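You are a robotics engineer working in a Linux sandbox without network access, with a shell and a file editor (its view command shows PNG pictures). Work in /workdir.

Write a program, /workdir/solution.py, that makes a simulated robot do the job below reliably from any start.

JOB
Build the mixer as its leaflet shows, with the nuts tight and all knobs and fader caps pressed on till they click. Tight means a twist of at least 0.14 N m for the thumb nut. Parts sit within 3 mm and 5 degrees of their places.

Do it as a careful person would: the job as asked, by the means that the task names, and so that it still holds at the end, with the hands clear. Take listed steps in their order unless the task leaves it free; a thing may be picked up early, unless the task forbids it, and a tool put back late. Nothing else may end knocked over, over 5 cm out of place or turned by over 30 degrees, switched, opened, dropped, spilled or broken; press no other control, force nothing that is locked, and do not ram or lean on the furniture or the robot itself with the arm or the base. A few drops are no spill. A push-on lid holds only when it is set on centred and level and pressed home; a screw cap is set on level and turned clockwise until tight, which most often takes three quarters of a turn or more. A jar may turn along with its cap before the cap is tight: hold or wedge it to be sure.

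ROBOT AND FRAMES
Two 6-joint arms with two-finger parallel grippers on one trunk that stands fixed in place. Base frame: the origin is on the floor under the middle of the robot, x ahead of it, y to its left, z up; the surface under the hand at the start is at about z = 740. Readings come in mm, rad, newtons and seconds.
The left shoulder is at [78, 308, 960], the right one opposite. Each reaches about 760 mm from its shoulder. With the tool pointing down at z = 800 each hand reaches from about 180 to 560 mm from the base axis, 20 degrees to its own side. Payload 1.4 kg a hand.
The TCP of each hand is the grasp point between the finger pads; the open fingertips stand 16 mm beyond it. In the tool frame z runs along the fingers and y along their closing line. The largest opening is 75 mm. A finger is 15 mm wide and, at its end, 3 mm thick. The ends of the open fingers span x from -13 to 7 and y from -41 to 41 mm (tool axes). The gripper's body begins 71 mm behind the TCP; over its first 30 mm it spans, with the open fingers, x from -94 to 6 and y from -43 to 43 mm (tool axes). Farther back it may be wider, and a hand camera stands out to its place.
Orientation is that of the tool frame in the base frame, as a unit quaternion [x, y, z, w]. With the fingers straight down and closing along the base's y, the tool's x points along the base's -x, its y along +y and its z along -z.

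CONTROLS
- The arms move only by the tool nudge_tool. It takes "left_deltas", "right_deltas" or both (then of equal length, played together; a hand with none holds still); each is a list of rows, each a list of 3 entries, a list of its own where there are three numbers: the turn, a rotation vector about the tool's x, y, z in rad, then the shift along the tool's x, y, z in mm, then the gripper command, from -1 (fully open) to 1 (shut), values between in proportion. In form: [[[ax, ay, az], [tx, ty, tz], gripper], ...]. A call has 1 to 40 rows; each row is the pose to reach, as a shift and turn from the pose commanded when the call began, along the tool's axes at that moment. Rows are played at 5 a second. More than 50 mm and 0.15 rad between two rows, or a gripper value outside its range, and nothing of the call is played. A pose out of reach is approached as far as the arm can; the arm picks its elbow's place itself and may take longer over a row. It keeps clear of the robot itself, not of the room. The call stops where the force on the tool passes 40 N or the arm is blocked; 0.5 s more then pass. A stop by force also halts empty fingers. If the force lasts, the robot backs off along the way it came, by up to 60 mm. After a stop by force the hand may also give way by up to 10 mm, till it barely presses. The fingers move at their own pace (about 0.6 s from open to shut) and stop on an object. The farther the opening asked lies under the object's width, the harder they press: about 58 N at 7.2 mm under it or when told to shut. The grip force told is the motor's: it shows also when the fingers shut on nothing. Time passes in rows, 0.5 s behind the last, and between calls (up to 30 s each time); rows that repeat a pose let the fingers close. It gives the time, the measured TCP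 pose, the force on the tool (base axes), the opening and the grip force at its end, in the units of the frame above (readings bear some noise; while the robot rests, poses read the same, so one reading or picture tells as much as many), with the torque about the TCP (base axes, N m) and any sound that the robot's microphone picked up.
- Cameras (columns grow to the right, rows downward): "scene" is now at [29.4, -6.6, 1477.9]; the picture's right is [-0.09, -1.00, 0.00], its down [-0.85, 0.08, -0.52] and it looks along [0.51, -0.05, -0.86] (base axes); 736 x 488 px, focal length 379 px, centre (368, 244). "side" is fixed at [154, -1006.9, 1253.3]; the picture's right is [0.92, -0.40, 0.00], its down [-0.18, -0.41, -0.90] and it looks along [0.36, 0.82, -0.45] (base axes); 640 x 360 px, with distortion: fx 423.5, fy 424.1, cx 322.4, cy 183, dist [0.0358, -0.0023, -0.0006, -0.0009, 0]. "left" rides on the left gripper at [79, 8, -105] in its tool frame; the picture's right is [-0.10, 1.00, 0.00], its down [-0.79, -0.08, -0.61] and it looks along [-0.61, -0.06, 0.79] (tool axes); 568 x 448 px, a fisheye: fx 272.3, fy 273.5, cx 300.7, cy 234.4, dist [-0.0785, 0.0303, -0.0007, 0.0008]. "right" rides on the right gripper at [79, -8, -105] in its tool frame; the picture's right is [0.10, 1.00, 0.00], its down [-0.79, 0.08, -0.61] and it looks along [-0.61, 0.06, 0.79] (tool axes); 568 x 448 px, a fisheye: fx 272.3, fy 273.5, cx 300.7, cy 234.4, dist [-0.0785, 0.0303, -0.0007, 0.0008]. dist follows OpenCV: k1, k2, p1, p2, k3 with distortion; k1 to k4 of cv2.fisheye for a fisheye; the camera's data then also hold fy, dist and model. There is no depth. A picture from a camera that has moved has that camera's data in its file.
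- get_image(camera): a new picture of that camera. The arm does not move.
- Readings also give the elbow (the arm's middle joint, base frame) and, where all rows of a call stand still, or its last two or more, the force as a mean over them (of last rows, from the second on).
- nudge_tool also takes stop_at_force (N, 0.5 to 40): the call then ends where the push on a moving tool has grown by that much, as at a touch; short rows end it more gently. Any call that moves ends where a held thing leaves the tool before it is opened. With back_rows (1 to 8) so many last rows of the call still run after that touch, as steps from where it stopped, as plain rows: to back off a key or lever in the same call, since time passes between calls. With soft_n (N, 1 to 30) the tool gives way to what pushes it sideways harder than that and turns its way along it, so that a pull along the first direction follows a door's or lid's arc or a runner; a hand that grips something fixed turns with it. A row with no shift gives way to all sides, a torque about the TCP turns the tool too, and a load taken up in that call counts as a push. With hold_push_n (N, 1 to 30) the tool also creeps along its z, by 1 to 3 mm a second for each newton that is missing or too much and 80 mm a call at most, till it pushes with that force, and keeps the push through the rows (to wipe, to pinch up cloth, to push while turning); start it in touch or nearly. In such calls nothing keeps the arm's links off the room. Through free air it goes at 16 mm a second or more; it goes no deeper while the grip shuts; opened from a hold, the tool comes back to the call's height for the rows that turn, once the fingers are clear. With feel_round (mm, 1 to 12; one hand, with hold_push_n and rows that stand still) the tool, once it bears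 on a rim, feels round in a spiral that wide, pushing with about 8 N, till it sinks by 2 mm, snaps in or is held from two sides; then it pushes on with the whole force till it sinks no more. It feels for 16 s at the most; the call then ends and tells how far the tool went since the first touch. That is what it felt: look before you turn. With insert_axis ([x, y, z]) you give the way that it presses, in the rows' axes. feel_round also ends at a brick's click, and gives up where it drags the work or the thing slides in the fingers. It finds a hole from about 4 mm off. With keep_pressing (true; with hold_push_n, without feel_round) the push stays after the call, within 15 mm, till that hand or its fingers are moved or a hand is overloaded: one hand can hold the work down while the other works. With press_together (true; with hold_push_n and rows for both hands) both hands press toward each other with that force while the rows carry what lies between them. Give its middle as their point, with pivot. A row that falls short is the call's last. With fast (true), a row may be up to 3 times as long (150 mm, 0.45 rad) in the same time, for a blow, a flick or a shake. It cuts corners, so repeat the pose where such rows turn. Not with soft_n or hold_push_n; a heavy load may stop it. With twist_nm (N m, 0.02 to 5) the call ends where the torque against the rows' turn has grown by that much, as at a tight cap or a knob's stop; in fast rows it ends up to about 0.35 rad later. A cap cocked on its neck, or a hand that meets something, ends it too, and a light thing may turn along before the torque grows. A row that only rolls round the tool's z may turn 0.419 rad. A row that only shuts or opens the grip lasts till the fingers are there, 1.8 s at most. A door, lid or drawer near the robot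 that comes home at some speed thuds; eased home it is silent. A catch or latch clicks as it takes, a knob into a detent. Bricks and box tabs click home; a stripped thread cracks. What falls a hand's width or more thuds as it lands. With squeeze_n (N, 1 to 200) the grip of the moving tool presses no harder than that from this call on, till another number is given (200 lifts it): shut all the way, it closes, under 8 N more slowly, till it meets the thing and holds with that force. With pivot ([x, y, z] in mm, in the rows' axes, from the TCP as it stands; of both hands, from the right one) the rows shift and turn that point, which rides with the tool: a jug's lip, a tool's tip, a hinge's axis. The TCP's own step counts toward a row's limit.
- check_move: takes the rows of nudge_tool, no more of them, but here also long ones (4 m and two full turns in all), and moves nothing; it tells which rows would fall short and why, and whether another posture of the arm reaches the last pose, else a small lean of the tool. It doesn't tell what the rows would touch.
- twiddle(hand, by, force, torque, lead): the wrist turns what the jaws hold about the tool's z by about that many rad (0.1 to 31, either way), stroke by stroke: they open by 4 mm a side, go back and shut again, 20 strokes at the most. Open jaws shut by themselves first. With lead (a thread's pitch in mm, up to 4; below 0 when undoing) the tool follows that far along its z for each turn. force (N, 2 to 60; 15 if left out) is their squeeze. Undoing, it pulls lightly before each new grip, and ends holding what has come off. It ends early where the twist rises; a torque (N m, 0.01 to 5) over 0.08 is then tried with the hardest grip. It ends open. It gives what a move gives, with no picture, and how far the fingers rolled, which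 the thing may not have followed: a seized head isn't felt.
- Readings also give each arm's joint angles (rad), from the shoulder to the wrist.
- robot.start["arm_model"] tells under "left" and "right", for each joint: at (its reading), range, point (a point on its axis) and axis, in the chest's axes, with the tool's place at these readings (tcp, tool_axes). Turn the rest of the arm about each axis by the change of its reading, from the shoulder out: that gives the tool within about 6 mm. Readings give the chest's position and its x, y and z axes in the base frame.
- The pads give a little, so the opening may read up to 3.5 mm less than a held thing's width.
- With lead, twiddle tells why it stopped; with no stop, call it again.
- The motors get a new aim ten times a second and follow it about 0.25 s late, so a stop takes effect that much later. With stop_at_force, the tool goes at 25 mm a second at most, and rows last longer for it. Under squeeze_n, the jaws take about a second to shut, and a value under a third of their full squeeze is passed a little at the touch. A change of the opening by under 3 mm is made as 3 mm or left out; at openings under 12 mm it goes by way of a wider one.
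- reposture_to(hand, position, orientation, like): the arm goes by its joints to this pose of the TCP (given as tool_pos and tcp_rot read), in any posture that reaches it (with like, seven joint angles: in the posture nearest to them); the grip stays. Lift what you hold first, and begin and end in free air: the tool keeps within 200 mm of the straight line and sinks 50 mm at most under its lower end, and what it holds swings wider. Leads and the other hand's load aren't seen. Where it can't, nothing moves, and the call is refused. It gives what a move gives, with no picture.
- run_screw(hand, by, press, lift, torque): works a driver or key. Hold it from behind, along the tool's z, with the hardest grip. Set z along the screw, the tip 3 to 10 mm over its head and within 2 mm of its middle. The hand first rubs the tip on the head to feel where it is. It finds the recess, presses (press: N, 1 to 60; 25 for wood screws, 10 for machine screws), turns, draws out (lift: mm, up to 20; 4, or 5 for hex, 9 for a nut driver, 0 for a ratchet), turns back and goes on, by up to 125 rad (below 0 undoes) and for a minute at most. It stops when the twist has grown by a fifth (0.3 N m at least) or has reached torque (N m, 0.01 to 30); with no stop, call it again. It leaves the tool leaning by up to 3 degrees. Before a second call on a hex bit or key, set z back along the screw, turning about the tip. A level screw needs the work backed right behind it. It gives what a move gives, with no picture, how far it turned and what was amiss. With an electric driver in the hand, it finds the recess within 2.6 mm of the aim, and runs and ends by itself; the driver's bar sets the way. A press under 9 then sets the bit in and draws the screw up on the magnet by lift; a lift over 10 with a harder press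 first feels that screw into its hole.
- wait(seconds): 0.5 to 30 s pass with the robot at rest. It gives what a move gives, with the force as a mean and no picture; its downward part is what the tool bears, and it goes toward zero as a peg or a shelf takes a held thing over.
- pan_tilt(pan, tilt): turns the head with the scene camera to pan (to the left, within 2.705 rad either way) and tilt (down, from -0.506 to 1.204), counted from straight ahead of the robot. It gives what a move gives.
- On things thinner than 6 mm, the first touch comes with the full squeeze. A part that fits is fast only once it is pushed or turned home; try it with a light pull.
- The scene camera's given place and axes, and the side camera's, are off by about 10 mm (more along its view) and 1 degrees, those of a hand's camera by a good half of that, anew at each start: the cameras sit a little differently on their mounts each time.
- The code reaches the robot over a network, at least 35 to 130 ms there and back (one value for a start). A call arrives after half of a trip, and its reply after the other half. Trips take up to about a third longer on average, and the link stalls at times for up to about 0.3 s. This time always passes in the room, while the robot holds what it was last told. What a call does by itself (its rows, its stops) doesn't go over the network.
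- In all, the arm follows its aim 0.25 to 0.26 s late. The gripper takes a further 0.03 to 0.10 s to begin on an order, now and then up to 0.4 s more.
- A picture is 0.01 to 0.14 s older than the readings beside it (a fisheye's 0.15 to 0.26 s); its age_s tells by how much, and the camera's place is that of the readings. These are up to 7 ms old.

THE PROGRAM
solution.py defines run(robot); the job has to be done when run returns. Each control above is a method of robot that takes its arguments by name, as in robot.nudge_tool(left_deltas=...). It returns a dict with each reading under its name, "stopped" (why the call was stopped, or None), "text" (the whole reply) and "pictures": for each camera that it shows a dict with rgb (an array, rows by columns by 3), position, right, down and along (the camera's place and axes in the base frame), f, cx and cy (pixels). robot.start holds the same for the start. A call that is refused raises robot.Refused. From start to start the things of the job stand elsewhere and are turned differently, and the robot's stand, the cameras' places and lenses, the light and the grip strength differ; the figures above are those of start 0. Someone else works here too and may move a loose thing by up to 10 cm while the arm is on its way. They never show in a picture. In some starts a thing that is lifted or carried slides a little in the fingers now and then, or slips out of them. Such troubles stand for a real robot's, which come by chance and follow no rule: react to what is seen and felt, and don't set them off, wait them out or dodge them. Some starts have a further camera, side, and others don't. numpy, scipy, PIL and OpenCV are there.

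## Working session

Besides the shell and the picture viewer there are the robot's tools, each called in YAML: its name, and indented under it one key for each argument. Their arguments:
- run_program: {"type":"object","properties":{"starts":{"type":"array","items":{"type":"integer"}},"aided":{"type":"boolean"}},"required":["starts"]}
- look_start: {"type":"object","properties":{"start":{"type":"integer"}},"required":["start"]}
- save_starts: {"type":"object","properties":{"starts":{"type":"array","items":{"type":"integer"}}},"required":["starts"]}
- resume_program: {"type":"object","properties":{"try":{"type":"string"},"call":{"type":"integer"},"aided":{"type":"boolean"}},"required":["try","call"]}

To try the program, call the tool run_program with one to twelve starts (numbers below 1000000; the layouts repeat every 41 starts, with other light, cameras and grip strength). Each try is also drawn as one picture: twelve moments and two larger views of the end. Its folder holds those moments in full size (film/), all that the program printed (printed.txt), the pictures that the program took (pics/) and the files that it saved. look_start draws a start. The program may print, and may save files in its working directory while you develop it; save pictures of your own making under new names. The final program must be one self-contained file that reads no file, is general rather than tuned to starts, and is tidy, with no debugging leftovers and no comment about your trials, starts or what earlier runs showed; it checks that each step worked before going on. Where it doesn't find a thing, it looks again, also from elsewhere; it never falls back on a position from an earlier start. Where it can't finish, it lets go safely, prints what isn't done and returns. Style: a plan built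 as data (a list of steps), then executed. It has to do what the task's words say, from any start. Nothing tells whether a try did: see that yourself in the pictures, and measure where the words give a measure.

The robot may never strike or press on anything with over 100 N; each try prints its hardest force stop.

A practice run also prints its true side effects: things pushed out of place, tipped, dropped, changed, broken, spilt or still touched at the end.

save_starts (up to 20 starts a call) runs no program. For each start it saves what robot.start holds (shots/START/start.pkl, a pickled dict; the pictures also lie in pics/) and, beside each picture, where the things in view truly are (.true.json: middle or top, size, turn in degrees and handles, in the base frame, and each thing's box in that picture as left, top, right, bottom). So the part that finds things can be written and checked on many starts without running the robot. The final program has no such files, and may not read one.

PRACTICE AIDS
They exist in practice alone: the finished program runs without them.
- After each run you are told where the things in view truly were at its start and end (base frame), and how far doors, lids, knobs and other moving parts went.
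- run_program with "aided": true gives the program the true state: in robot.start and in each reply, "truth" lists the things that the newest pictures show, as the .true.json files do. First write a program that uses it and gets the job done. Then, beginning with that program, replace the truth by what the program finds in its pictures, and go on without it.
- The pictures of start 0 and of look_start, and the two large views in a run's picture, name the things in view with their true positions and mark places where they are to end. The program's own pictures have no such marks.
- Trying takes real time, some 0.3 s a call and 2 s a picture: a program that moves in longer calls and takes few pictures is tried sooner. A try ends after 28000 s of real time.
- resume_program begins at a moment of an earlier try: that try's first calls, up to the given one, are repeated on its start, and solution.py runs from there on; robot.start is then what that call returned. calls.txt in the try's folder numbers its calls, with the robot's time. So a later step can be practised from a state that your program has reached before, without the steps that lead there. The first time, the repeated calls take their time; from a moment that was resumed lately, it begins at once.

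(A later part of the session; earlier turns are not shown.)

```bash
cd /workdir; ls; wc -l src/*.py; cat mk.sh; cat solution.py | head -30; cat hx.py
```

```text
__pycache__
cal.pkl
crop.py
dv.py
ed.py
ev.py
exp1.py
full.py
gs.pkl
gs2.pkl
hist.py
hx.py
ids.sh
kin.py
lg.py
lib.py
mdl.py
mixer.py
mk.sh
mont.py
nh.pkl
nutviews.pkl
o.sh
ob.py
pics
poses.pkl
poses2.pkl
runs
shots
show.py
sm.py
solution.py
src
start0
sv.py
t1.py
t10.py
t11.py
t12.py
t13.py
t14.py
t15.py
t16.py
t17.py
t18.py
t19.py
t2.py
t20.py
t21.py
t22.py
t23.py
t24.py
t25.py
t26.py
t27.py
t28.py
t29.py
t3.py
t30.py
t31.py
t32.py
t33.py
t34.py
t35.py
t36.py
t37.py
t38.py
t39.py
t4.py
t40.py
t41.py
t42.py
t43.py
t44.py
t45.py
t46.py
t47.py
t48.py
t49.py
t4b.py
t4c.py
t5.py
t50.py
t51.py
t52.py
t53.py
t54.py
t6.py
t7.py
t8.py
t9.py
touches.pkl
trk.py
truth.py
v
yb.pkl
   152 src/a_geometry.py
   263 src/b_vision.py
   125 src/c_models.py
   278 src/d_rig.py
   176 src/e_views.py
   163 src/f_bench.py
   341 src/g_planning.py
   325 src/h_work.py
   194 src/i_parts.py
    50 src/j_plan.py
  2067 total
cat /workdir/src/[a-z]_*.py > /workdir/mixer.py
import sys; sys.path.insert(0,'/workdir')
from hx import *
def run(robot):
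  with quiet(1):
    M.run(harness(robot))
import json,pickle,time,numpy as np
import mixer as M
from mixer import *
np.set_printoptions(precision=2,suppress=True,linewidth=170)
class Log:
    def __init__(s,robot): s.r=robot; s.start=robot.start; s.Refused=robot.Refused; s.f=open('log.jsonl','w'); s.n=0; s.t=0; s.w('start',{},robot.start); s.last=robot.start
    def w(s,n,k,r):
        d={a:b for a,b in r.items() if a not in('pictures','text')}; d['extra']=extra(r)
        s.f.write(json.dumps({'n':s.n,'call':n,'args':{a:(len(b) if a.endswith('deltas') else b) for a,b in k.items()},'r':d},default=lambda o:o.tolist())+'\n'); s.f.flush()
    def __getattr__(s,n):
        def f(**k):
            r=getattr(s.r,n)(**k); s.n+=1; s.w(n,k,r); s.last=r; s.t=r.get('time',s.t); return r
        return f
def extra(r): return [l[:400] for l in r['text'].split('\n') if l and not l.startswith(('left_','right_','time','chest','head','left joints','right joints','stops so far','stopped in row'))]
def find(r,n): return [t for t in r['truth'] if t['name']==n]
def say(a,t='',goal=None):
    r=a.rig.robot.last; g=gap_between(a.aim,a.reading) if goal is None else gap_between(goal,a.pose)
    print(t,a.name[0],'#%d'%a.rig.robot.n,'p',a.pose[:3,3].round(1),'e',g[3:].round(1),(g[:3]/DEG).round(1),'F',a.force,'T',a.torque,'op',a.opening,(r.get('stopped') or '')[8:90],*extra(r))
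MODELS={'rack':rack_model()+[b for x in RACK_SLOTS for b in card_model(x==22,x,6)]+GROUND,'case':case_model()+GROUND,'plate':plate_model()+GROUND}
def init(rig,st):
    for n,k,off in(('main card','rack',-22),('mixer case','case',0),('faceplate','plate',0)):
        t=find(st,n)[0]; rig.calibration.put(k,on_table(*t['centre'][:2],t['yaw']*DEG)@shift(off))
    for a in rig.arms: a.find_fingers(Picture(st['pictures'][a.name]))
def see(a,k,slide=40,model=None,others=(),pic=None):
    pic=pic or a.picture(); cal=a.rig.calibration; g=inv(a.camera)@cal.place(k)
    f=locate(pic,model or MODELS[k],g,LOOSE,[a.fingers(),*others],slide); X=inv(a.tool_in_camera)@f.pose
    ok=f.quality>.6 and cal.learn(k,a.reading,a.side,X); W=a.pose@X; d=gap_between(cal.place(k),W)
    print(' see',k,'#%d'%a.rig.robot.n,'q%.2f'%f.quality,len(f.outline),ok,'mis%.0f'%getattr(cal,'misfit',0),'jump',(f.pose@inv(g)@a.tool_in_camera-a.tool_in_camera)[:3,3].round(1),'res',d[3:].round(1),(d[:3]/DEG).round(1))
    return W
def dump(rig,name,**k):
    st=dict(cal=rig.calibration,arms=[{a:b for a,b in vars(x).items() if a!='rig'} for x in rig.arms],k=k); pickle.dump(st,open(f'st_{name}.pkl','wb')); print('DUMP',name,rig.robot.n)
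def restore(robot,path):
    st=pickle.load(open(path,'rb')); rig=Rig.__new__(Rig); rig.robot=robot; rig.calibration=st['cal']; rig.arms=[]
    for d in st['arms']: a=Arm.__new__(Arm); vars(a).update(d); a.rig=rig; rig.arms.append(a)
    rig.left,rig.right=rig.arms; return rig,st['k']
def tip(place,yaw,tilt): return hand_pose(place,yaw*DEG,tilt*DEG)@shift(-1,0,-16)
def held(a,model,guess,t='',pic=None,slide=20):
    pic=pic or a.picture(); f=locate(pic,model,a.tool_in_camera@guess,(.1,.1,.1,10,10,10),[a.fingers()],slide); X=inv(a.tool_in_camera)@f.pose; d=untwist(inv(guess)@X)
    print(' held',t,'#%d'%a.rig.robot.n,'q%.2f'%f.quality,len(f.outline),d[3:].round(1),(d[:3]/DEG).round(1),'world lean',(rotation_vector(inv(levelled(a.pose@X))@a.pose@X)/DEG).round(1)); return X,pic
MODELS['closed']=closed_model()+GROUND
def part_on_table(a,kind,p,yaw=0,slide=30):
    pic=a.picture(); C=a.camera; g=inv(C)@on_table(p[0],p[1],yaw)
    f=locate(pic,PART_MODELS[kind]+GROUND,g,(1e-3,1e-3,.5 if kind=='cap' else 1e-3,30,30,.7),[a.fingers()],slide,roll=0,zoom=0)
    W=C@f.pose; r=W[:3,3]-C[:3,3]; w=C[:3,3]+r*(740-C[2,3])/r[2]
    f=Fit(pic,PART_MODELS[kind]+GROUND,inv(C)@on_table(w[0],w[1],yaw_of(W)),(1e-3,1e-3,.5 if kind=='cap' else 1e-3,30,30,.7),[a.fingers()],spacing=2,reaches=(4,2.5,2)); W=C@f.pose
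    print(' part',kind,'#%d'%a.rig.robot.n,'q%.2f'%f.quality,len(f.outline),W[:3,3].round(1),'moved',(W[:2,3]-p[:2]).round(1),'yaw %.1f'%(yaw_of(W)/DEG)); return levelled(W)
def part_held(a,kind,X,pic=None,sp=(.02,.02,.02,3,3,1)):
    pic=pic or a.picture(); f=Fit(pic,PART_MODELS[kind],a.tool_in_camera@X,sp,[a.fingers()],spacing=2,reaches=(6,4,2.5,2)); Y=inv(a.tool_in_camera)@f.pose; d=untwist(inv(X)@Y)
    print(' held',kind,'#%d'%a.rig.robot.n,'q%.2f'%f.quality,len(f.outline),d[3:].round(1),(d[:3]/DEG).round(1)); return Y,pic
def truly(robot,n,near):
    ts=find(robot.last,n); t=min(ts,key=lambda t:norm(np.subtract(t['centre'][:2],near[:2]))) if ts else None; print(' truth',t and {k:v for k,v in t.items() if k not in('name','size','box')})
import functools,traceback
def trace(robot,cls,names,fmt=None):
    for n in names:
        def wrap_(f,n=n):
            @functools.wraps(f)
            def g(self,*a,**k):
                n0=robot.n
                try: r=f(self,*a,**k)
                except Exception as e: print(f'[{n0}-{robot.n}] {n} RAISED {e!r}'); raise
                print(f'[{n0}-{robot.n}]',n,*[short(x) for x in a],'->',short(r) if r is not None else ''); return r
            return g
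        setattr(cls,n,wrap_(getattr(cls,n)))
def short(x):
    if isinstance(x,Arm): return x.name[0].upper()+'(op%.1f)'%x.opening
    if isinstance(x,Part): return '%s(%.0f,%.0f)'%(x.kind,*x.place)
    if isinstance(x,Transfer): return 'T(%s,%.0f,w%d,tilt%.0f)'%(x.arm.name[0],x.cost,x.width,np.arccos(-x.take[2,2])/DEG)
    if isinstance(x,Load): return x.kind
    if isinstance(x,Seat): return '%s@%d,%d'%(x.kind,*x.home[:2,3])
    if isinstance(x,View): return 'v'+x.arm.name[0]
    if isinstance(x,np.ndarray) and x.shape==(4,4): return '(%.1f,%.1f,%.1f;%.1f)'%(*x[:3,3],yaw_of(x)/DEG)
    if isinstance(x,np.ndarray) and x.ndim==3: return 'path%d>%s'%(len(x),short(x[-1]))
    if isinstance(x,float): return '%.2f'%x
    if isinstance(x,(tuple,list)): return '['+' '.join(short(y) for y in x)+']'
    return str(x)[:60]
def verbose(robot):
    old=Bench.learn
    def learn(self,view,thing,fit):
        before=self.place(thing); ok=old(self,view,thing,fit); W=view.camera@fit.pose; d=gap_between(self.place(thing),W); j=gap_between(before,self.place(thing))
        if self.table is not None or not ok: print('    see',thing,view.arm.name[0],'#%d'%robot.n,'q%.2f'%fit.quality,len(fit.outline),'' if ok else 'REJECTED','jump',j[3:5].round(1),'res',d[3:].round(1),(d[:3]/DEG).round(1))
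        return ok
    Bench.learn=learn
    oc=Rig.call
    def call(self,control,**k):
        r=oc(self,control,**k); e=[x for x in extra(r) if not x.startswith('The grip now')]
        if r.get('stopped') or e: print('    #%d'%robot.n,(r.get('stopped') or '')[:150],*e)
        return r
    Rig.call=call
def keep(w,name):
    pickle.dump(dict(bench={k:v for k,v in vars(w.bench).items() if k!='rig'},arms=[{a:b for a,b in vars(x).items() if a!='rig'} for x in w.rig.arms]),open(f'st_{name}.pkl','wb'))
def revive(cls,robot,path):
    st=pickle.load(open(path,'rb')); w=cls.__new__(cls); rig=w.rig=Rig.__new__(Rig); rig.robot=robot; rig.clicks=0; rig.favourite_roll=0; rig.calibration=st['bench']['calibration']; rig.arms=[]
    for d in st['arms']: a=Arm.__new__(Arm); vars(a).update(d); a.rig=rig; rig.arms.append(a)
    rig.left,rig.right=rig.arms; w.bench=Bench(rig); vars(w.bench).update(st['bench']); w.planner=Planner(w.bench); return w
import contextlib,sys
@contextlib.contextmanager
def quiet(tail=3):
    with open('out.txt','w',buffering=1) as f, contextlib.redirect_stdout(f):
        try: yield
        except Exception: traceback.print_exc(file=sys.stdout)
    print(''.join(l[:200].rstrip()+'\n' for l in open('out.txt').readlines()[-tail:]))
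def record(robot):
    old=View.__init__; f=open('views.pkl','wb'); cnt=[0]
    def init(self,arm):
        old(self,arm); pickle.dump(dict(n=robot.n,name=arm.name,position=robot.last['pictures'][arm.name]['position'],tool=self.tool,tic=arm.tool_in_camera,opening=arm.opening,tint=arm.table_tint,load=arm.load and (arm.load.kind,arm.load.pose),things={k:arm.rig.calibration.place(k) for k in Calibration.THINGS},truth=robot.last.get('truth')),f); f.flush()
    View.__init__=init

def margins(robot):
    old=Fit.__init__; f=open('q.txt','w',buffering=1); names={'check_card','refit','height_on_pin','take_plate','watch','check_plate','find_part','find_fingers','touch'}
    def init(self,*a,**k):
        old(self,*a,**k); fr=sys._getframe(1)
        while fr and fr.f_code.co_name not in names: fr=fr.f_back
        if fr:
            L=fr.f_locals; kind=L.get('kind') or getattr(L.get('seat'),'kind',None) or getattr(L.get('load'),'kind','')
            print(robot.n,fr.f_code.co_name,kind or '-','%.2f'%self.quality,id(L.get('seat'))%9973,file=f)
    Fit.__init__=init
def harness(robot):
    robot=Log(robot); verbose(robot); record(robot); margins(robot)
    trace(robot,Handling,'hover pick set_down draw_in drag_case slide_in check_card take_plate lay_plate leave_plate check_plate'.split())
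    trace(robot,Assembly,'thread press height_on_pin screw_down free_hands put_back'.split())
    oh=Assembly.touch; ot=Assembly.thread; cur=[None]
    def thread(self,arm,seat): cur[0]=seat; return ot(self,arm,seat)
    def touch(self,arm,goal,case):
        r=oh(self,arm,goal,case); off=r[2][:3,3]-cur[0].top[:3,3]; ac=(inv(case)@goal)[:3,1]; print('    held (%.1f,%.1f,%.1f)'%(off@np.cross(ac,UP),off@ac,off[2])); return r
    Assembly.touch=touch; Assembly.thread=thread
    os_=Bench.survey
    def survey(self):
        os_(self); print('SURVEY #%d'%robot.n,*[k+short(self.place(k)) for k in self.things()],*[short(p) for p in self.parts])
    Bench.survey=survey
    oc=M.carry_out; cnt=[0]
    def carry_out(work,title,*a):
        print('STEP',title,'#%d t%.0f'%(robot.n,robot.t)); keep(work,str(robot.n)); return oc(work,title,*a)
    M.carry_out=carry_out
    return robot
def go_on(robot,path,title):
    w=revive(Assembly,robot,path)
    for x in w.rig.arms: x.read(robot.start)
    plan=make_plan(); k=[p[0] for p in plan].index(title)
    for step in plan[k:]:
        if not M.carry_out(w,*step): print('GAVE UP',step[0]); w.free_hands(); break
    else: print('built')
```

```bash
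cd /workdir; cat src/h_work.py
```

```text
# ---------------------------------------------------------------- handling the large things

class Handling:
    """Takes, carries and sets down things, always by what the hand's camera shows just before."""

    def __init__(self, robot):
        self.rig = Rig(robot)
        self.bench = Bench(self.rig)
        self.planner = Planner(self.bench)
        for arm in self.rig.arms:
            arm.find_fingers(Picture(robot.start["pictures"][arm.name]))

    def park(self, arm):
        goal = outlook(arm, *PARKING)
        if norm(gap_between(arm.pose, goal)[3:]) > 40:
            arm.travel(goal)

    def carry(self, arm, goal):
        arm.follow(self.planner.low_way(arm, goal), step=20)

    def hover(self, arm, thing, place, height, within=1.0, width=None):
        """Brings a hand, or what it holds, over a place on a large thing; gives the thing's pose as seen from there."""
        def over(T, height):
            return backed(T @ place @ (inv(arm.load.pose) if arm.load else np.eye(4)), height)

        if arm.load and arm.load.kind in PART_MODELS:
            self.carry(arm, arm.within_reach(over(self.bench.place(thing), height + 10)))
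        else:
            arm.travel(arm.raised(over(self.bench.place(thing), 0)), width)
        for _ in range(6):
            view = View(arm)
            seen = self.bench.sight(view, thing)
            if arm.load:
                self.refit(view, thing, seen, arm.load.pose)
            goal = over(seen, height)
            miss = gap_between(arm.pose, goal)
            if norm(miss[3:]) < within + 1 and norm(miss[:3]) < 1.5 * DEG:
                return seen
            if ease(goal, arm.side) < -0.15:
                raise Trouble(f"the {thing} is out of reach")
            if norm(miss[3:5]) > 12:
                arm.travel(goal)
            arm.settle(goal, within, 1 * DEG, 3, known=norm(miss[3:5]) > 12)
        raise Trouble(f"the hand does not come to rest over the {thing}")

    def refit(self, view, thing, seen, guess):
        """Measures how a card or part sits in the fingers. A part's height is taken from the guess."""
        arm, load = view.arm, view.arm.load
        spread = (0.05, 0.01, 0.01, 1, 4, 4) if load.kind == "card" else (0.01, 0.01, 0.02, 3, 3, 0.2)
        behind = [view.fingers, (self.bench.model(thing) + GROUND, inv(view.camera) @ seen)]
        fits = []
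        for y, z in itertools.product((0, -6, 6), (0, -7, -14, 7)) if load.kind == "card" else [(0, 0)]:
            fits.append(Fit(view.picture, load.solids, arm.tool_in_camera @ guess @ shift(0, y, z), spread, behind,
                            reaches=(8, 5, 3, 2, 2), spacing=2.0))
            if fits[-1].quality > 0.54:
                break
        fit = max(fits, key=lambda fit: fit.quality)
        load.pose = inv(arm.tool_in_camera) @ fit.pose if fit.quality > 0.42 else guess

    def close_on(self, arm, load):
        arm.grip(0)
        if not load.least < arm.opening < load.most:
            raise Trouble(f"the fingers missed the {load.kind}")
        arm.load = load

    def let_go(self, arm, width, height=CRUISE):
        arm.relax()
        arm.load = None
        arm.grip(width)
        arm.rise(height)

    def look_for(self, arm, part, goal, width):
        """Brings a loose part's pose up to date from over a hand's goal, or else from beside it."""
        bench, before = self.bench, part.pose
        out = part.place - ARM_BASE[:2] * [1, arm.side]
        plain = on_table(*part.place, np.arctan2(out[1], out[0])) @ hand_pose((-40, 0, before[2, 3] - TABLE), 0, 30 * DEG)
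        for look in (shift(z=45) @ goal, shift(-20, 50, 85) @ goal, shift(-20, -50, 85) @ goal, shift(z=95) @ plain):
            arm.travel(arm.within_reach(look), width)
            view = View(arm)
            if before[2, 3] > TABLE + 30:
                on_case = inv(bench.place("case")) @ part.pose
                part.pose = levelled(bench.sight(view, "case") @ on_case)
            else:
                bench.notice(view)
            found = view.find_part(part.kind, part.pose)
            if found is not None:
                yaw = wrap(yaw_of(found) - yaw_of(before), np.pi) if part.kind == "cap" else 0.0
                part.pose = pose(about_z(yaw_of(before) + yaw), found[:3, 3])
                return
        raise Trouble(f"the {part.kind} part is not where it was")

    def pick(self, part, transfer):
        """Takes a loose part off the table or the faceplate."""
        arm, bench = transfer.arm, self.bench
        self.park(self.rig.other(arm))
        self.look_for(arm, part, part.pose @ transfer.take, transfer.width + 12)
        over = arm.within_reach(shift(z=17) @ part.pose @ transfer.take)
        arm.move(arm.raised(over, arm.pose[2, 3] - TABLE), over)
        arm.settle(over, 1.5, 1.5 * DEG, 3, known=True)
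        arm.lower(part.pose @ transfer.take)
        self.close_on(arm, Load(part.kind, PART_MODELS[part.kind], transfer.leave, transfer.width - 4.5, transfer.width + 3))
        bench.parts.remove(part)

    def set_down(self, arm, spot):
        """Stands the part in a hand on the table or the faceplate."""
        goal, kind = spot @ inv(arm.load.pose), arm.load.kind
        self.carry(arm, arm.within_reach(shift(z=14) @ goal))
        arm.settle(shift(z=5) @ goal, 2, 1 * DEG, 2)
        arm.move(shift(z=-3) @ goal, step=3)
        self.let_go(arm, arm.opening + 14)
        self.bench.parts.append(Part(kind, spot))

    def draw_in(self, part):
        """Slides a part that no hand can take closer to the robot."""
        arm, poses = self.planner.rake(part)
        self.park(self.rig.other(arm))
        before = part.place
        self.look_for(arm, part, poses[0], 0)
        poses = [arm.within_reach(shift(*part.place - before) @ T) for T in poses]
        arm.travel(arm.within_reach(shift(z=25) @ poses[0]))
        arm.settle(shift(z=10) @ poses[0], 2, 1 * DEG, 4)
        arm.move(*shift(z=-6) @ poses, step=5, rest=2)
        self.let_go(arm, 0)
        self.park(arm)
        self.bench.survey()

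    def clear(self, path, half, berth):
        """Moves the loose parts away that a large thing's path would come nearer to than berth."""
        for _ in range(24):
            options = []
            for part in self.planner.in_the_way(path, half, berth):
                spots = self.planner.spots(part, lambda places: outside(path, half, places).min(0) > berth + 14)
                transfers = ((self.planner.transfer(part, spot, 8), spot) for spot in spots[:120:3])
                options += itertools.islice(((t, spot, part) for t, spot in transfers if np.isfinite(t.cost)), 1)
                if options:
                    break
            if not options:
                return
            transfer, spot, part = options[0]
            self.pick(part, transfer)
            self.set_down(transfer.arm, spot)

    def place_case(self):
        """Draws the case within easy reach of both hands, its faders' side towards the robot."""
        for _ in range(8):
            path = self.planner.case_way()
            if path is None:
                return
            self.clear(path, CASE_HALF, CASE_BERTH)
            self.drag_case(path)
        raise Trouble("the case does not get to its place")

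    def drag_case(self, path):
        tracks, arms = self.planner.case_grips(path), self.rig.arms
        self.rig.move({arm: [arm.raised(arm.pose), arm.raised(tracks[arm][0])] for arm in arms}, 22)
        for arm in arms:
            hold = inv(path[0]) @ tracks[arm][0]
            goal = self.hover(arm, "case", hold, 14, 1.5) @ hold
            if norm(gap_between(goal, tracks[arm][0])[3:]) > 20:
                raise Trouble("the case has been moved")
            arm.lower(goal)
            tracks[arm] = shift(*gap_between(tracks[arm][0], goal)[3:] + 5 * UP) @ tracks[arm]
        self.rig.play({arm: [arm.aim] * 3 for arm in arms}, 0, squeeze_n=200)
        if not all(1.5 < arm.opening < 12 for arm in arms):
            raise Trouble("the fingers missed the case")
        stopped = self.rig.drag(tracks)
        self.rig.move({arm: [shift(z=tracks[arm][0, 2, 3] - 5 - arm.pose[2, 3]) @ arm.pose] for arm in arms}, step=5)
        self.rig.play({arm: [arm.aim] * 3 for arm in arms}, 22)
        reached = norm(tracks[arms[0]][:, :3, 3] - arms[0].pose[:3, 3], axis=1).argmin()
        self.rig.move({arm: [arm.within_reach(shift(z=22) @ arm.pose), arm.raised(arm.pose)] for arm in arms}, step=20)
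        self.rig.calibration.put("case", path[reached])
        for arm in arms:
            self.bench.sight(View(arm), "case")
        if stopped:
            raise Trouble("the case stuck on its way")

    def fit_card(self, column):
        """Moves a card from the rack into its slot in the case."""
        bench, main = self.bench, column == 3
        if column in bench.carded:
            return self.check_card(self.rig.left, column)
        self.place_case()
        slot = MAIN_SLOT if main else min(bench.racked - {MAIN_SLOT})
        start, end = shift(RACK_SLOTS[slot], 0, RACK_FLOOR), shift(COLUMNS[column], 0, CASE_FLOOR)
        arm, hold = self.planner.card_grip(main, bench.place("rack") @ start, bench.place("case") @ end)
        self.park(self.rig.other(arm))
        goal = self.hover(arm, "rack", start @ hold, 44, width=26) @ start @ hold
        arm.lower(goal)
        self.close_on(arm, Load("card", card_model(main), hold, *((0.4, 4) if main else (6, 13))))
        bench.racked.remove(slot)
        arm.load.origin = slot
        arm.move(shift(z=30) @ goal, arm.within_reach(shift(z=65) @ goal), step=12)
        self.slide_in(arm, "case", end)
        bench.carded.add(column)
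        self.check_card(arm, column)

    def slide_in(self, arm, thing, seat):
        """Lowers the card in a hand into a slot, presses it home and lets go."""
        for _ in range(4):
            goal = self.hover(arm, thing, seat, 42, 0.8) @ seat @ inv(arm.load.pose)
            arm.move(goal, step=5)
            if gap_between(goal, arm.pose)[5] < 8:
                arm.move(shift(z=-10) @ goal, step=3, rest=2)
                if gap_between(goal, arm.pose)[5] < 2.5:
                    return self.let_go(arm, 26)
            arm.relax()
            arm.move(arm.within_reach(shift(z=62) @ goal), step=12)
        raise Trouble("the card does not go into its slot")

    def look_at_case(self, arm, anew=False):
        """A view of the case from over it, and the case's pose in that camera's frame."""
        case = self.bench.place("case")
        if anew or outside(case, CASE_HALF, arm.pose[:2, 3])[0] > 25:
            self.park(self.rig.other(arm))
            arm.travel(arm.within_reach(case @ hand_pose((-20 * arm.side, -20, 150), (90 - 30 * arm.side) * DEG, 8 * DEG)))
        view = View(arm)
        return view, inv(view.camera) @ self.bench.sight(view, "case")

    def check_card(self, arm, column):
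        view, case = self.look_at_case(arm)
        seat = case @ shift(COLUMNS[column], 0, CASE_FLOOR)
        others = case_model() + [s for k in self.bench.carded - {column} for s in card_model(k == 3, COLUMNS[k], CASE_FLOOR)]
        fit = Fit(view.picture, card_model(column == 3), seat, (0.02, 0.03, 0.02, 3, 3, 3),
                  [view.fingers, (others, case)], reaches=(6, 4, 2.5, 2), spacing=2.5)
        if fit.quality < 0.45 or norm(untwist(inv(seat) @ fit.pose)[3:]) > 4:
            raise Trouble("the card does not sit in its slot")

    def fit_plate(self):
        """Brings the faceplate within reach, in several moves if need be, and lays it on the case."""
        bench, arm = self.bench, None
        for _ in range(7):
            if bench.closed:
                return self.check_plate(self.rig.left if arm is None else self.rig.other(arm))
            self.place_case()
            arm = self.rig.left if bench.place("plate")[1, 3] > bench.place("case")[1, 3] else self.rig.right
            hold, path, height = self.planner.plate_leg(arm)
            if height == OVER_CASE:
                self.lay_plate(arm, hold, path)
            else:
                self.clear(path[-1:] if height else path, PLATE_HALF, PLATE_BERTH)
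                self.park(self.rig.other(arm))
                self.take_plate(arm, hold, path[0], height)
                self.carry_plate(arm, path, height)
                self.leave_plate(arm, path[-1])
        raise Trouble("the faceplate does not get onto the case")

    def take_plate(self, arm, hold, expected, height):
        seen = self.hover(arm, "plate", hold, 36, 1.5, 28)
        if norm(gap_between(seen, expected)[3:5]) > 20:
            raise Trouble("the faceplate has been moved")
        arm.lower(seen @ hold)
        self.close_on(arm, Load("plate", plate_model(), hold, 3, 14))
        if height:
            arm.move(arm.within_reach(shift(z=OVER_PARTS) @ seen @ hold), step=10)
            view = View(arm)
            fit = locate(view.picture, plate_model(), view.held[0][1], (0.1, 0.1, 0.1, 10, 10, 10), [view.fingers], 25)
            held = inv(arm.tool_in_camera) @ fit.pose
            if fit.quality < 0.6 or (arm.pose @ held)[2, 3] < TABLE + 15:
                raise Trouble("the faceplate does not hang in the fingers")
            arm.load.pose = held

    def carry_plate(self, arm, path, height):
        goals = [arm.within_reach(shift(z=height) @ T @ inv(arm.load.pose)) for T in path]
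        if height:
            arm.settle(goals[0], 5, 1 * DEG, 3)
        if arm.move(*goals, step=20, rest=3)["stopped"] if height else self.rig.drag({arm: goals}):
            raise Trouble("the faceplate met something")

    def leave_plate(self, arm, place):
        arm.move(shift(z=-3) @ place @ inv(arm.load.pose), step=6, rest=2)
        self.rig.calibration.put("plate", arm.pose @ arm.load.pose)
        self.let_go(arm, 28)
        self.bench.sight(View(arm), "plate")

    def lay_plate(self, arm, hold, path):
        """One hand lays the faceplate over the shafts and studs while the other one's camera watches."""
        bench, watcher = self.bench, self.rig.other(arm)
        self.park(arm)
        post = bench.place("case") @ hand_pose((-120 * watcher.side, -40, 178), 90 * DEG, 20 * DEG)
        watcher.travel(watcher.within_reach(post), FULL_OPENING)
        self.take_plate(arm, hold, path[0], OVER_CASE)
        case = bench.sight(View(watcher), "case")
        if norm(gap_between(case, path[-1])[3:5]) > 20:
            raise Trouble("the case has been moved")
        self.carry_plate(arm, path, OVER_CASE)

        def watch():
            view = View(watcher)
            fit = locate(view.picture, plate_model(), inv(view.camera) @ arm.pose @ arm.load.pose, LOOSE, [view.fingers], 25)
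            if fit.quality < 0.55:
                raise Trouble("the faceplate is not to be seen over the case")
            arm.load.pose = inv(arm.pose) @ view.camera @ fit.pose
            return inv(case) @ view.camera @ fit.pose

        def goal(height):
            return case @ shift(z=height) @ inv(arm.load.pose)

        corners = np.array([(x, y, 0) for x, y in STUDS])
        watch()
        for _ in range(3):
            for _ in range(5):
                arm.settle(goal(SHAFT_TOP + 5), 0.6, 0.3 * DEG, 4)
                off = apply(watch(), corners) - corners - (SHAFT_TOP + 5) * UP
                if norm(off[:, :2], axis=1).max() < 1.1 and abs(off[:, 2]).max() < 3:
                    break
            for height in (STUD_TOP + 3, PLATE_FOOT + 4, PLATE_FOOT - 5):
                arm.move(goal(height), step=3, rest=2)
                if apply(watch(), corners)[:, 2].max() > max(height + 7, PLATE_FOOT + 3):
                    break
            else:
                self.let_go(arm, 28)
                bench.closed = True
                return
            arm.move(goal(SHAFT_TOP + 10), step=5)
            watch()
        raise Trouble("the faceplate does not go over the shafts")

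    def check_plate(self, arm):
        view, case = self.look_at_case(arm)
        seat = case @ shift(z=PLATE_FOOT)
        fit = Fit(view.picture, plate_model(), seat, LOOSE, [view.fingers])
        if fit.quality < 0.6 or norm(untwist(inv(seat) @ fit.pose)[3:]) > 3:
            raise Trouble("the faceplate does not lie flat on the case")
```

```bash
cd /workdir; cat src/i_parts.py src/j_plan.py src/f_bench.py
```

```text
# ---------------------------------------------------------------- nuts, knobs and caps

HANDOVER = shift(0, -68, PLATE_TOP)  # a free spot on the faceplate that both hands reach
# Where a part is tried on its pin, ahead and aside of where the camera puts the pin, likeliest first.
SEARCH = [(0, 0)] + sorted(((1.2 * (i + j % 2 / 2), 1.0 * j) for i in range(-3, 4) for j in range(-2, 3)),
                           key=lambda offset: np.hypot(offset[0], 1.4 * offset[1]))[:19]
TIGHTENING = (0.22, 0.3)  # N m, at the nut's first stop and at the one that confirms it


class Assembly(Handling):
    """Puts the small parts on the closed mixer."""

    def fetch(self, seat):
        """Takes a part in a grip that suits its seat, by way of the hand-over spot if need be; gives the arm."""
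        self.place_case()
        for _ in range(4):
            part, transfer = self.planner.fitting(seat)
            if np.isfinite(transfer.cost):
                self.pick(part, transfer)
                return transfer.arm
            spot = self.bench.place("case") @ HANDOVER
            options = [(part, self.planner.transfer(part, spot)) for part in self.bench.parts if part.kind == seat.kind]
            part, transfer = min(options, key=lambda option: option[1].cost)
            if np.isfinite(transfer.cost):
                self.pick(part, transfer)
                self.set_down(transfer.arm, spot)
            else:
                self.draw_in(max((part for part, _ in options), key=lambda part: part.weight))
        raise Trouble(f"the {seat.kind} part is out of reach")

    def touch(self, arm, goal, case):
        """Lowers a hand through a goal until its part bears lightly on something, and takes a look.

        Gives the view, the case's pose in it, and the part's pose in the case's frame.
        """
        arm.drop_to(shift(z=4) @ goal)
        for depth in (7, 13):
            arm.move(shift(z=-depth) @ goal, step=2.1, rest=2)
            if gap_between(goal, arm.pose)[5] > 2.5 - depth:
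                break
        view = View(arm)
        seen = view.camera @ locate(view.picture, self.bench.model("case") + GROUND, inv(view.camera) @ case,
                                    (0.005, 0.005, 0.01, 2, 2, 1.5), [view.fingers, *view.held], 8, 0, 0, 1).pose
        return view, seen, inv(seen) @ view.tool @ arm.load.pose

    def thread(self, arm, seat):
        """Slips the part in a hand over its pin; gives the case's pose.

        A first touch beside the hole tells how high the part sits in the fingers, which the camera alone cannot.
        """
        case, pin = self.hover(arm, "case", seat.top, 12, 2.0), seat.top[:3, 3]
        across, make_up = (seat.top @ inv(arm.load.pose))[:3, 1] * [1, 1, 0], np.zeros(3)
        for _ in range(4):
            view, seen, part = self.touch(arm, case @ shift(*4.5 * across + make_up) @ seat.top @ inv(arm.load.pose), case)
            astray = (part[:3, 3] - pin) @ across - 4.5
            make_up -= 0.65 * astray * across
            if abs(astray) < 1.8:
                break
        if abs(astray) > 1.8 or abs(part[2, 3] - pin[2]) > 7:
            raise Trouble(f"the {seat.kind} part does not meet its pin")
        sight = part[:3, 3] + 8 * UP - (inv(seen) @ view.camera)[:3, 3]
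        self.refit(view, "case", seen, inv(view.tool) @ seen @ shift(*sight * (pin[2] - part[2, 3]) / sight[2]) @ part)
        goal, levels = seat.top @ inv(arm.load.pose), [0.0]
        for ahead, aside in SEARCH:
            wanted = ahead * np.cross(across, UP) + aside * across
            off = self.touch(arm, case @ shift(*wanted + make_up) @ goal, case)[2][:3, 3] - pin
            if off[2] < np.median(levels) - (1.15 if seat.kind == "nut" else 4):
                if norm(off[:2]) < 3.5:
                    return case
                break
            levels.append(off[2])
            make_up += 0.7 * np.clip(wanted - off, -2, 2) * [1, 1, 0]
        raise Trouble(f"the {seat.kind} part does not go over its pin")

    def height_on_pin(self, view, case, seat):
        """How far over its seat a picture shows a part, or None. case: the case's pose in the camera's frame."""
        home = case @ seat.home
        others = [view.fingers, (self.bench.model("case", without=seat) + GROUND, case)]
        fits = [Fit(view.picture, PART_MODELS[seat.kind], home, (0.005, 0.005, 0.02, 0.5, 0.5, 8), others, home @ shift(z=z),
                    (4, 3, 2, 2), 2.0) for z in (0, 3, 6)]
        fit = max(fits, key=lambda fit: fit.quality)
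        return (inv(home) @ fit.pose)[2, 3] if fit.quality > 0.45 and view.is_coloured_like(seat.kind, fit.pose) else None

    def leave_on_pin(self, arm, seat):
        """Lets go of a part that is on its pin, and looks whether it has stayed there."""
        self.let_go(arm, arm.opening + 13, 85)
        self.bench.fitted.append(seat)
        if self.height_on_pin(*self.look_at_case(arm), seat) is None:
            if all(self.height_on_pin(*self.look_at_case(other, anew=True), seat) is None for other in self.rig.arms):
                self.bench.fitted.remove(seat)
                raise Trouble(f"the {seat.kind} part has not stayed on its pin")

    def press(self, arm, goal, clicks):
        """Presses down beyond a goal, harder and harder, until the count of clicks has grown."""
        for depth in range(8, 52, 4):
            if self.rig.clicks > clicks or arm.force[2] > 33 or gap_between(goal, arm.pose)[5] < -7:
                break
            if arm.move(shift(z=-depth) @ goal, step=2.1, rest=2)["stopped"]:
                break
        return self.rig.clicks > clicks

    def fit_knob(self, seat):
        """Puts a knob or a fader cap on its pin and presses it on until it clicks."""
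        if seat not in self.bench.fitted:
            arm = self.fetch(seat)
            clicks = self.rig.clicks
            case = self.thread(arm, seat)
            seat.fast = self.press(arm, case @ seat.home @ inv(arm.load.pose), clicks)
            self.leave_on_pin(arm, seat)
        if not seat.fast:
            top = seat.home @ shift(z=max(solid.corners[:, 2].max() for solid in PART_MODELS[seat.kind]))
            arm, hold = self.planner.poke(top)
            self.park(self.rig.other(arm))
            goal = self.hover(arm, "case", top @ hold, 16, 1.0, 0) @ top @ hold
            seat.fast = self.press(arm, goal, self.rig.clicks)
            self.let_go(arm, 0)
        if not seat.fast:
            raise Trouble(f"the {seat.kind} part does not click")

    def fit_nut(self, seat):
        """Starts a thumb nut on its stud, runs it down and tightens it."""
        if seat not in self.bench.fitted:
            arm = self.fetch(seat)
            home = self.thread(arm, seat) @ seat.home
            poses = home @ shift(z=-2) @ turned(np.arange(0, -2.5, -0.13)) @ inv(home) @ arm.pose
            relief = self.bench.obstacles()
            relief[norm(GRID - home[:2, 3], axis=-1) < 16] = PLATE_TOP
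            free = (ease(poses, arm.side) > 0) & (clearance(poses, arm.opening + 13, relief) > 0)
            arm.move(*shift(z=-4) @ poses[:max(np.logical_and.accumulate(free).sum(), 1)], twist_nm=0.3)
            self.leave_on_pin(arm, seat)
        self.screw_down(seat)

    def screw_down(self, seat):
        """Turns a nut stroke by stroke until the twist has risen twice running, and looks whether it is down."""
        arm, hold, angle = self.planner.stroke(seat)
        holds = seat.home @ shift(z=1.5) @ turned(np.linspace(0, -angle, int(angle / 0.135) + 2)) @ hold
        self.park(self.rig.other(arm))
        case = self.hover(arm, "case", holds[0], 22, 1.5, 32)
        arm.lower(case @ holds[0])
        stops = 0
        for _ in range(int(20 * np.pi / angle)):
            aims = [arm.aim_for(T) for T in case @ holds]
            reached = int(np.argmin([norm(gap_between(arm.aim, aim)[:3]) for aim in aims]))
            back = [arm.aim] * 2 + aims[reached::-1] + aims[:1]
            self.rig.play({arm: back + aims[:1] * 2}, [32] * len(back) + [0] * 2, squeeze_n=200)
            if not 14 < arm.opening < 22:
                raise Trouble("the fingers missed the nut")
            reply = self.rig.play({arm: aims + aims[-1:]}, twist_nm=TIGHTENING[stops])
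            stops = stops + 1 if "torque grew" in (reply["stopped"] or "") else 0
            if stops == len(TIGHTENING):
                break
        self.let_go(arm, 32, 85)
        height = self.height_on_pin(*self.look_at_case(arm), seat)
        seat.fast = stops == len(TIGHTENING) and height is not None and height < 2.5
        if not seat.fast:
            raise Trouble("the nut is not tight")

    def inspect(self):
        """Looks the finished mixer over with both hands and takes them out of the way."""
        unseen = list(self.bench.fitted)
        for arm in self.rig.arms:
            view, case = self.look_at_case(arm, anew=True)
            heights = {seat: self.height_on_pin(view, case, seat) for seat in unseen}
            unseen = [seat for seat, height in heights.items() if height is None or height > 3.5]
            self.park(arm)
        if unseen:
            raise Trouble("not seen in place: " + ", ".join(seat.kind for seat in unseen))

    def free_hands(self):
        """Puts down whatever the hands hold and parks them."""
        for arm in self.rig.arms:
            if arm.load:
                self.put_back(arm)
            elif arm.pose[2, 3] < TABLE + CRUISE - 15:
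                self.let_go(arm, max(arm.width, min(arm.opening + 13, FULL_OPENING)))
        for arm in self.rig.arms:
            self.park(arm)

    def put_back(self, arm):
        bench, load = self.bench, arm.load
        arm.relax()
        if load.kind == "card":
            self.slide_in(arm, "rack", shift(RACK_SLOTS[load.origin], 0, RACK_FLOOR))
            bench.racked.add(load.origin)
        elif load.kind == "plate":
            now, place = levelled(arm.pose @ load.pose), bench.place("plate")
            height = OVER_CASE if now[2, 3] > TABLE + 8 else 0.0
            now[2, 3] = TABLE
            paths = [glide(now, place, turn) for turn in turns_between(now, place)]
            self.carry_plate(arm, max(paths, key=lambda path: min(ease(path @ inv(load.pose), arm.side).min(), 0)), height)
            self.leave_plate(arm, place)
        else:
            arm.rise(95)
            self.set_down(arm, self.planner.spot_for(arm))


# ---------------------------------------------------------------- the plan

ROLLS = (0.0, 0.8, -0.8, 0.4, -0.4)  # the wrists' favourite roll in each attempt at a step, so that no two are alike
CHANNELS = COLUMNS[:3]


def make_plan():
    """The leaflet's steps: what each is called, the method that does it and that method's arguments."""
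    return [
        ("case in front of the robot", Assembly.place_case),
        *[(f"card of channel {k + 1}", Assembly.fit_card, k) for k in range(3)],
        ("main card", Assembly.fit_card, 3),
        ("faceplate", Assembly.fit_plate),
        *[(f"thumb nut {k + 1}", Assembly.fit_nut, Seat("nut", x, y)) for k, (x, y) in enumerate(STUDS)],
        *[(f"red gain knob {k + 1}", Assembly.fit_knob, Seat("red", x, GAIN_ROW)) for k, x in enumerate(CHANNELS)],
        *[(f"blue tone knob {k + 1}", Assembly.fit_knob, Seat("blue", x, TONE_ROW)) for k, x in enumerate(CHANNELS)],
        ("black main knob", Assembly.fit_knob, Seat("black", COLUMNS[3], MAIN_ROW)),
        ("yellow knob", Assembly.fit_knob, Seat("yellow", COLUMNS[3], GAIN_ROW)),
        *[(f"fader cap {k + 1}", Assembly.fit_knob, Seat("cap", x, FADER_ROW)) for k, x in enumerate(CHANNELS)],
        ("last look", Assembly.inspect),
    ]


def carry_out(work, title, action, *arguments):
    """Does one step; after a setback it frees the hands, looks round again and has another go."""
    for attempt, work.rig.favourite_roll in enumerate(ROLLS):
        try:
            if attempt or work.bench.table is None:
                work.free_hands()
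                work.bench.survey()
            action(work, *arguments)
            return True
        except (Trouble, ValueError, work.rig.robot.Refused) as trouble:
            print(f"{title}: {trouble}")
    return False


def run(robot):
    work, plan = Assembly(robot), make_plan()
    for done, step in enumerate(plan):
        if not carry_out(work, *step):
            try:
                work.free_hands()
            except (Trouble, ValueError, robot.Refused) as trouble:
                print(f"while letting go: {trouble}")
            print("Not done:", ", ".join(title for title, *_ in plan[done:]))
            return
    print("The mixer is built.")
# ---------------------------------------------------------------- what is known of the bench

TALL, BODY_FRONT = 400.0, 158.0
MAIN_SLOT = 2  # of the rack
# Where the hands look from: x, y (mirrored for the right hand), z, yaw and tilt in degrees.
OUTLOOKS = ((350, 410, 950, 0, 0), (500, 420, 950, 5, 20), (400, 330, 970, 10, 18), (430, 240, 950, -30, 20),
            (470, 130, 920, 10, 24), (350, 120, 930, -10, 2), (390, 70, 940, -12, 20))
PARKING = (330, 410, 950, 0, 0)
FAIR_FIT = {"case": 0.5, "rack": 0.52, "plate": 0.6}  # the least share of a thing's edges that a picture must show


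def outlook(arm, x, y, z, yaw, tilt):
    return arm.within_reach(hand_pose((x, y * arm.side, z), yaw * arm.side * DEG, tilt * DEG))


def agreed(sightings):
    """The parts that several sightings add up to."""
    def support(part, radius):
        return sum(other.weight for other in sightings if other.kind == part.kind and norm(other.place - part.place) < radius)

    parts = []
    for part in sorted(sightings, key=lambda part: -support(part, 16) - support(part, 5) - part.weight):
        if all(norm(other.place - part.place) > 20 + 8 * (support(part, 5) < 0.5) for other in parts):
            parts.append(Part(part.kind, part.pose, support(part, 16)))
    return parts


class Bench:
    """Where things are, how far the mixer is built, and where there is room."""

    def __init__(self, rig):
        self.rig, self.calibration = rig, rig.calibration
        self.racked, self.carded, self.closed = set(range(4)), set(), False
        self.fitted, self.parts = [], []
        self.table = self.low = None
        self.chance = np.random.default_rng(0)

    def things(self):
        return ["case", "rack"] + ([] if self.closed else ["plate"])

    def place(self, thing):
        return self.calibration.place(thing)

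    def model(self, thing, without=None):
        if thing == "plate":
            return plate_model()
        if thing == "rack":
            return rack_model() + [s for k in self.racked for s in card_model(k == MAIN_SLOT, RACK_SLOTS[k], RACK_FLOOR)]
        if self.closed:
            return closed_model() + [s.at(seat.home) for seat in self.fitted if seat is not without for s in PART_MODELS[seat.kind]]
        return case_model() + [s for k in self.carded for s in card_model(k == 3, COLUMNS[k], CASE_FLOOR)]

    def scene(self, without=()):
        return [(self.model(thing), self.place(thing)) for thing in self.things() if thing not in without]

    def fit(self, view, thing, guess, slide=30):
        return locate(view.picture, self.model(thing) + GROUND, inv(view.camera) @ guess, LOOSE, [view.fingers, *view.held], slide)

    def learn(self, view, thing, fit):
        return self.calibration.learn(thing, view.reading, view.arm.side, inv(view.arm.tool_in_camera) @ fit.pose)

    def search(self, views, thing, rival=None):
        """Finds a large thing anywhere in the pictures and notes its place; gives its view and fit."""
        mark = {"case": ("pale", (125, 90), 50) if self.closed else ("green", (122, 86), 20),
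                "rack": ("wood", (88, 83), 12), "plate": ("pale", (125, 90), 2)}[thing]
        rectangles = sorted(((*view.best_rectangle(*mark), view) for view in views), key=lambda r: -r[0])
        for score, T, view in rectangles[:3]:
            turns = np.arange(0, 360, 90 if thing == "rack" else 180) * DEG
            fits = [self.fit(view, thing, T @ pose(about_z(turn)), 25) for turn in turns if score > 0.15]
            fits = [fit for fit in fits + [rival] if fit and fit.quality > FAIR_FIT[thing] + 0.06 * (fit is not rival)
                    and len(fit.outline) > 100 and lean_of(view.camera @ fit.pose) < 12 * DEG and abs((view.camera @ fit.pose)[2, 3] - TABLE) < 35]
            if fits:
                fit = max(fits, key=lambda f: f.quality + view.likeness(self.model(thing), f.pose))
                if not self.learn(view, thing, fit):
                    self.calibration.put(thing, view.camera @ fit.pose, 60)
                    if not self.learn(view, thing, fit):
                        continue
                return view, fit
        return None

    def sight(self, view, thing):
        """The pose of a large thing in a view, be it where it was expected or not."""
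        self.calibration.loosen(thing, 0.4)
        fit = self.fit(view, thing, self.place(thing), 20)
        if fit.quality < FAIR_FIT[thing] + 0.12 or not self.learn(view, thing, fit):
            found = self.search([view], thing, fit)
            if found is None:
                raise Trouble(f"the {thing} is not where it was")
            fit = found[1]
        return view.camera @ fit.pose

    def survey(self):
        """Looks the table over with both hands, from other places each time, and maps it."""
        views, (left, right) = [], self.rig.arms
        for places in zip(OUTLOOKS, OUTLOOKS[::-1]):
            aside = self.chance.uniform(-1, 1, 5) * (25, 25, 10, 10, 3) * (self.table is not None)
            reply = self.rig.move({arm: [outlook(arm, *(place + aside))] for arm, place in zip((left, right), places)}, 0, rest=3)
            if reply["stopped"]:
                raise Trouble("an arm was stopped while looking round")
            views += [View(left), View(right)]
        left.move(outlook(left, *PARKING))
        self.take_in(views)

    def take_in(self, views):
        """Makes the map anew from a round of pictures."""
        riding = [(part.kind, inv(self.place("case")) @ part.pose) for part in self.parts if part.pose[2, 3] > TABLE + 30]
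        for thing in self.things():
            found = self.search(views, thing)
            if found is None:
                raise Trouble(f"the {thing} is not to be seen")
            for view in sorted(views, key=lambda v: v.arm is not found[0].arm):
                if view is not found[0] and self.shows(view, thing):
                    fit = self.fit(view, thing, self.place(thing))
                    if fit.quality > 0.7 and len(fit.outline) > 150:
                        self.learn(view, thing, fit)
        self.map_table(views)
        self.parts = agreed([part for view in views for part in view.parts(self.scene(), self.table)])
        self.parts += [Part(kind, self.place("case") @ T) for kind, T in riding]

    def notice(self, view):
        """Brings the loose parts that a view shows up to date, and gives them."""
        noticed = []
        for seen in view.parts(self.scene(), self.table):
            nearest = min(self.parts, key=lambda part: norm(part.place - seen.place), default=None)
            if nearest is None or norm(nearest.place - seen.place) > 20:
                if seen.weight > 1.5:
                    self.parts.append(seen)
                    noticed.append(seen)
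            elif nearest.kind == seen.kind and seen.weight > 1.5 and nearest not in noticed:
                nearest.pose = seen.pose
                noticed.append(nearest)
        return noticed

    def shows(self, view, thing):
        corners = apply(self.place(thing), [(x, y, 20) for x in (-90, 0, 90) for y in (-70, 0, 70)])
        return view.picture.shows(view.pixels_of(corners)).sum() >= 7 and norm(corners[4] - view.camera[:3, 3]) < 520

    def map_table(self, views):
        """Marks the table's top, and all room on it and before it that has nothing tall in it."""
        bare = sum(view.on_grid(view.masks["table"] & ~view.covered(), 0) for view in views) > 0.8
        bare = cv2.morphologyEx(bare.astype(np.uint8), cv2.MORPH_OPEN, disc(8))
        known = bare | (self.relief(self.scene(), np.zeros(bare.shape, np.float32)) > 0)
        labels, stats = cv2.connectedComponentsWithStats(cv2.morphologyEx(known, cv2.MORPH_CLOSE, disc(45)))[1:3]
        low = labels == 1 + stats[1:, cv2.CC_STAT_AREA].argmax()
        hull = cv2.convexHull(np.argwhere(low & bare)[:, ::-1].astype(np.int32))
        self.table = cv2.fillConvexPoly(np.zeros_like(bare), hull, 1) > 0
        low |= ~np.logical_or.accumulate(low) & low.any(0)
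        self.low = (cv2.morphologyEx(low.astype(np.uint8), cv2.MORPH_CLOSE, disc(10)) > 0) & (GRID[..., 0] > BODY_FRONT)

    def obstacles(self, without=()):
        """The relief of everything on the bench, a little wider than it is."""
        parts = [(PART_MODELS[part.kind], part.pose) for part in self.parts if part not in without and "parts" not in without]
        return cv2.dilate(self.relief(self.scene(without) + parts), disc(CELL))

    def relief(self, scene, heights=None):
        """The height of what stands on each cell of the grid."""
        heights = np.where(self.low, 0, TALL).astype(np.float32) if heights is None else heights
        for corners in sorted((apply(T, s.corners) for solids, T in scene for s in solids), key=lambda c: c[:, 2].max()):
            outline = cv2.convexHull(np.round((corners[:, 1::-1] - GRID_CORNER[::-1]) / CELL * 16).astype(np.int32))
            cv2.fillConvexPoly(heights, outline, float(corners[:, 2].max() - TABLE), shift=4)
        return heights
```

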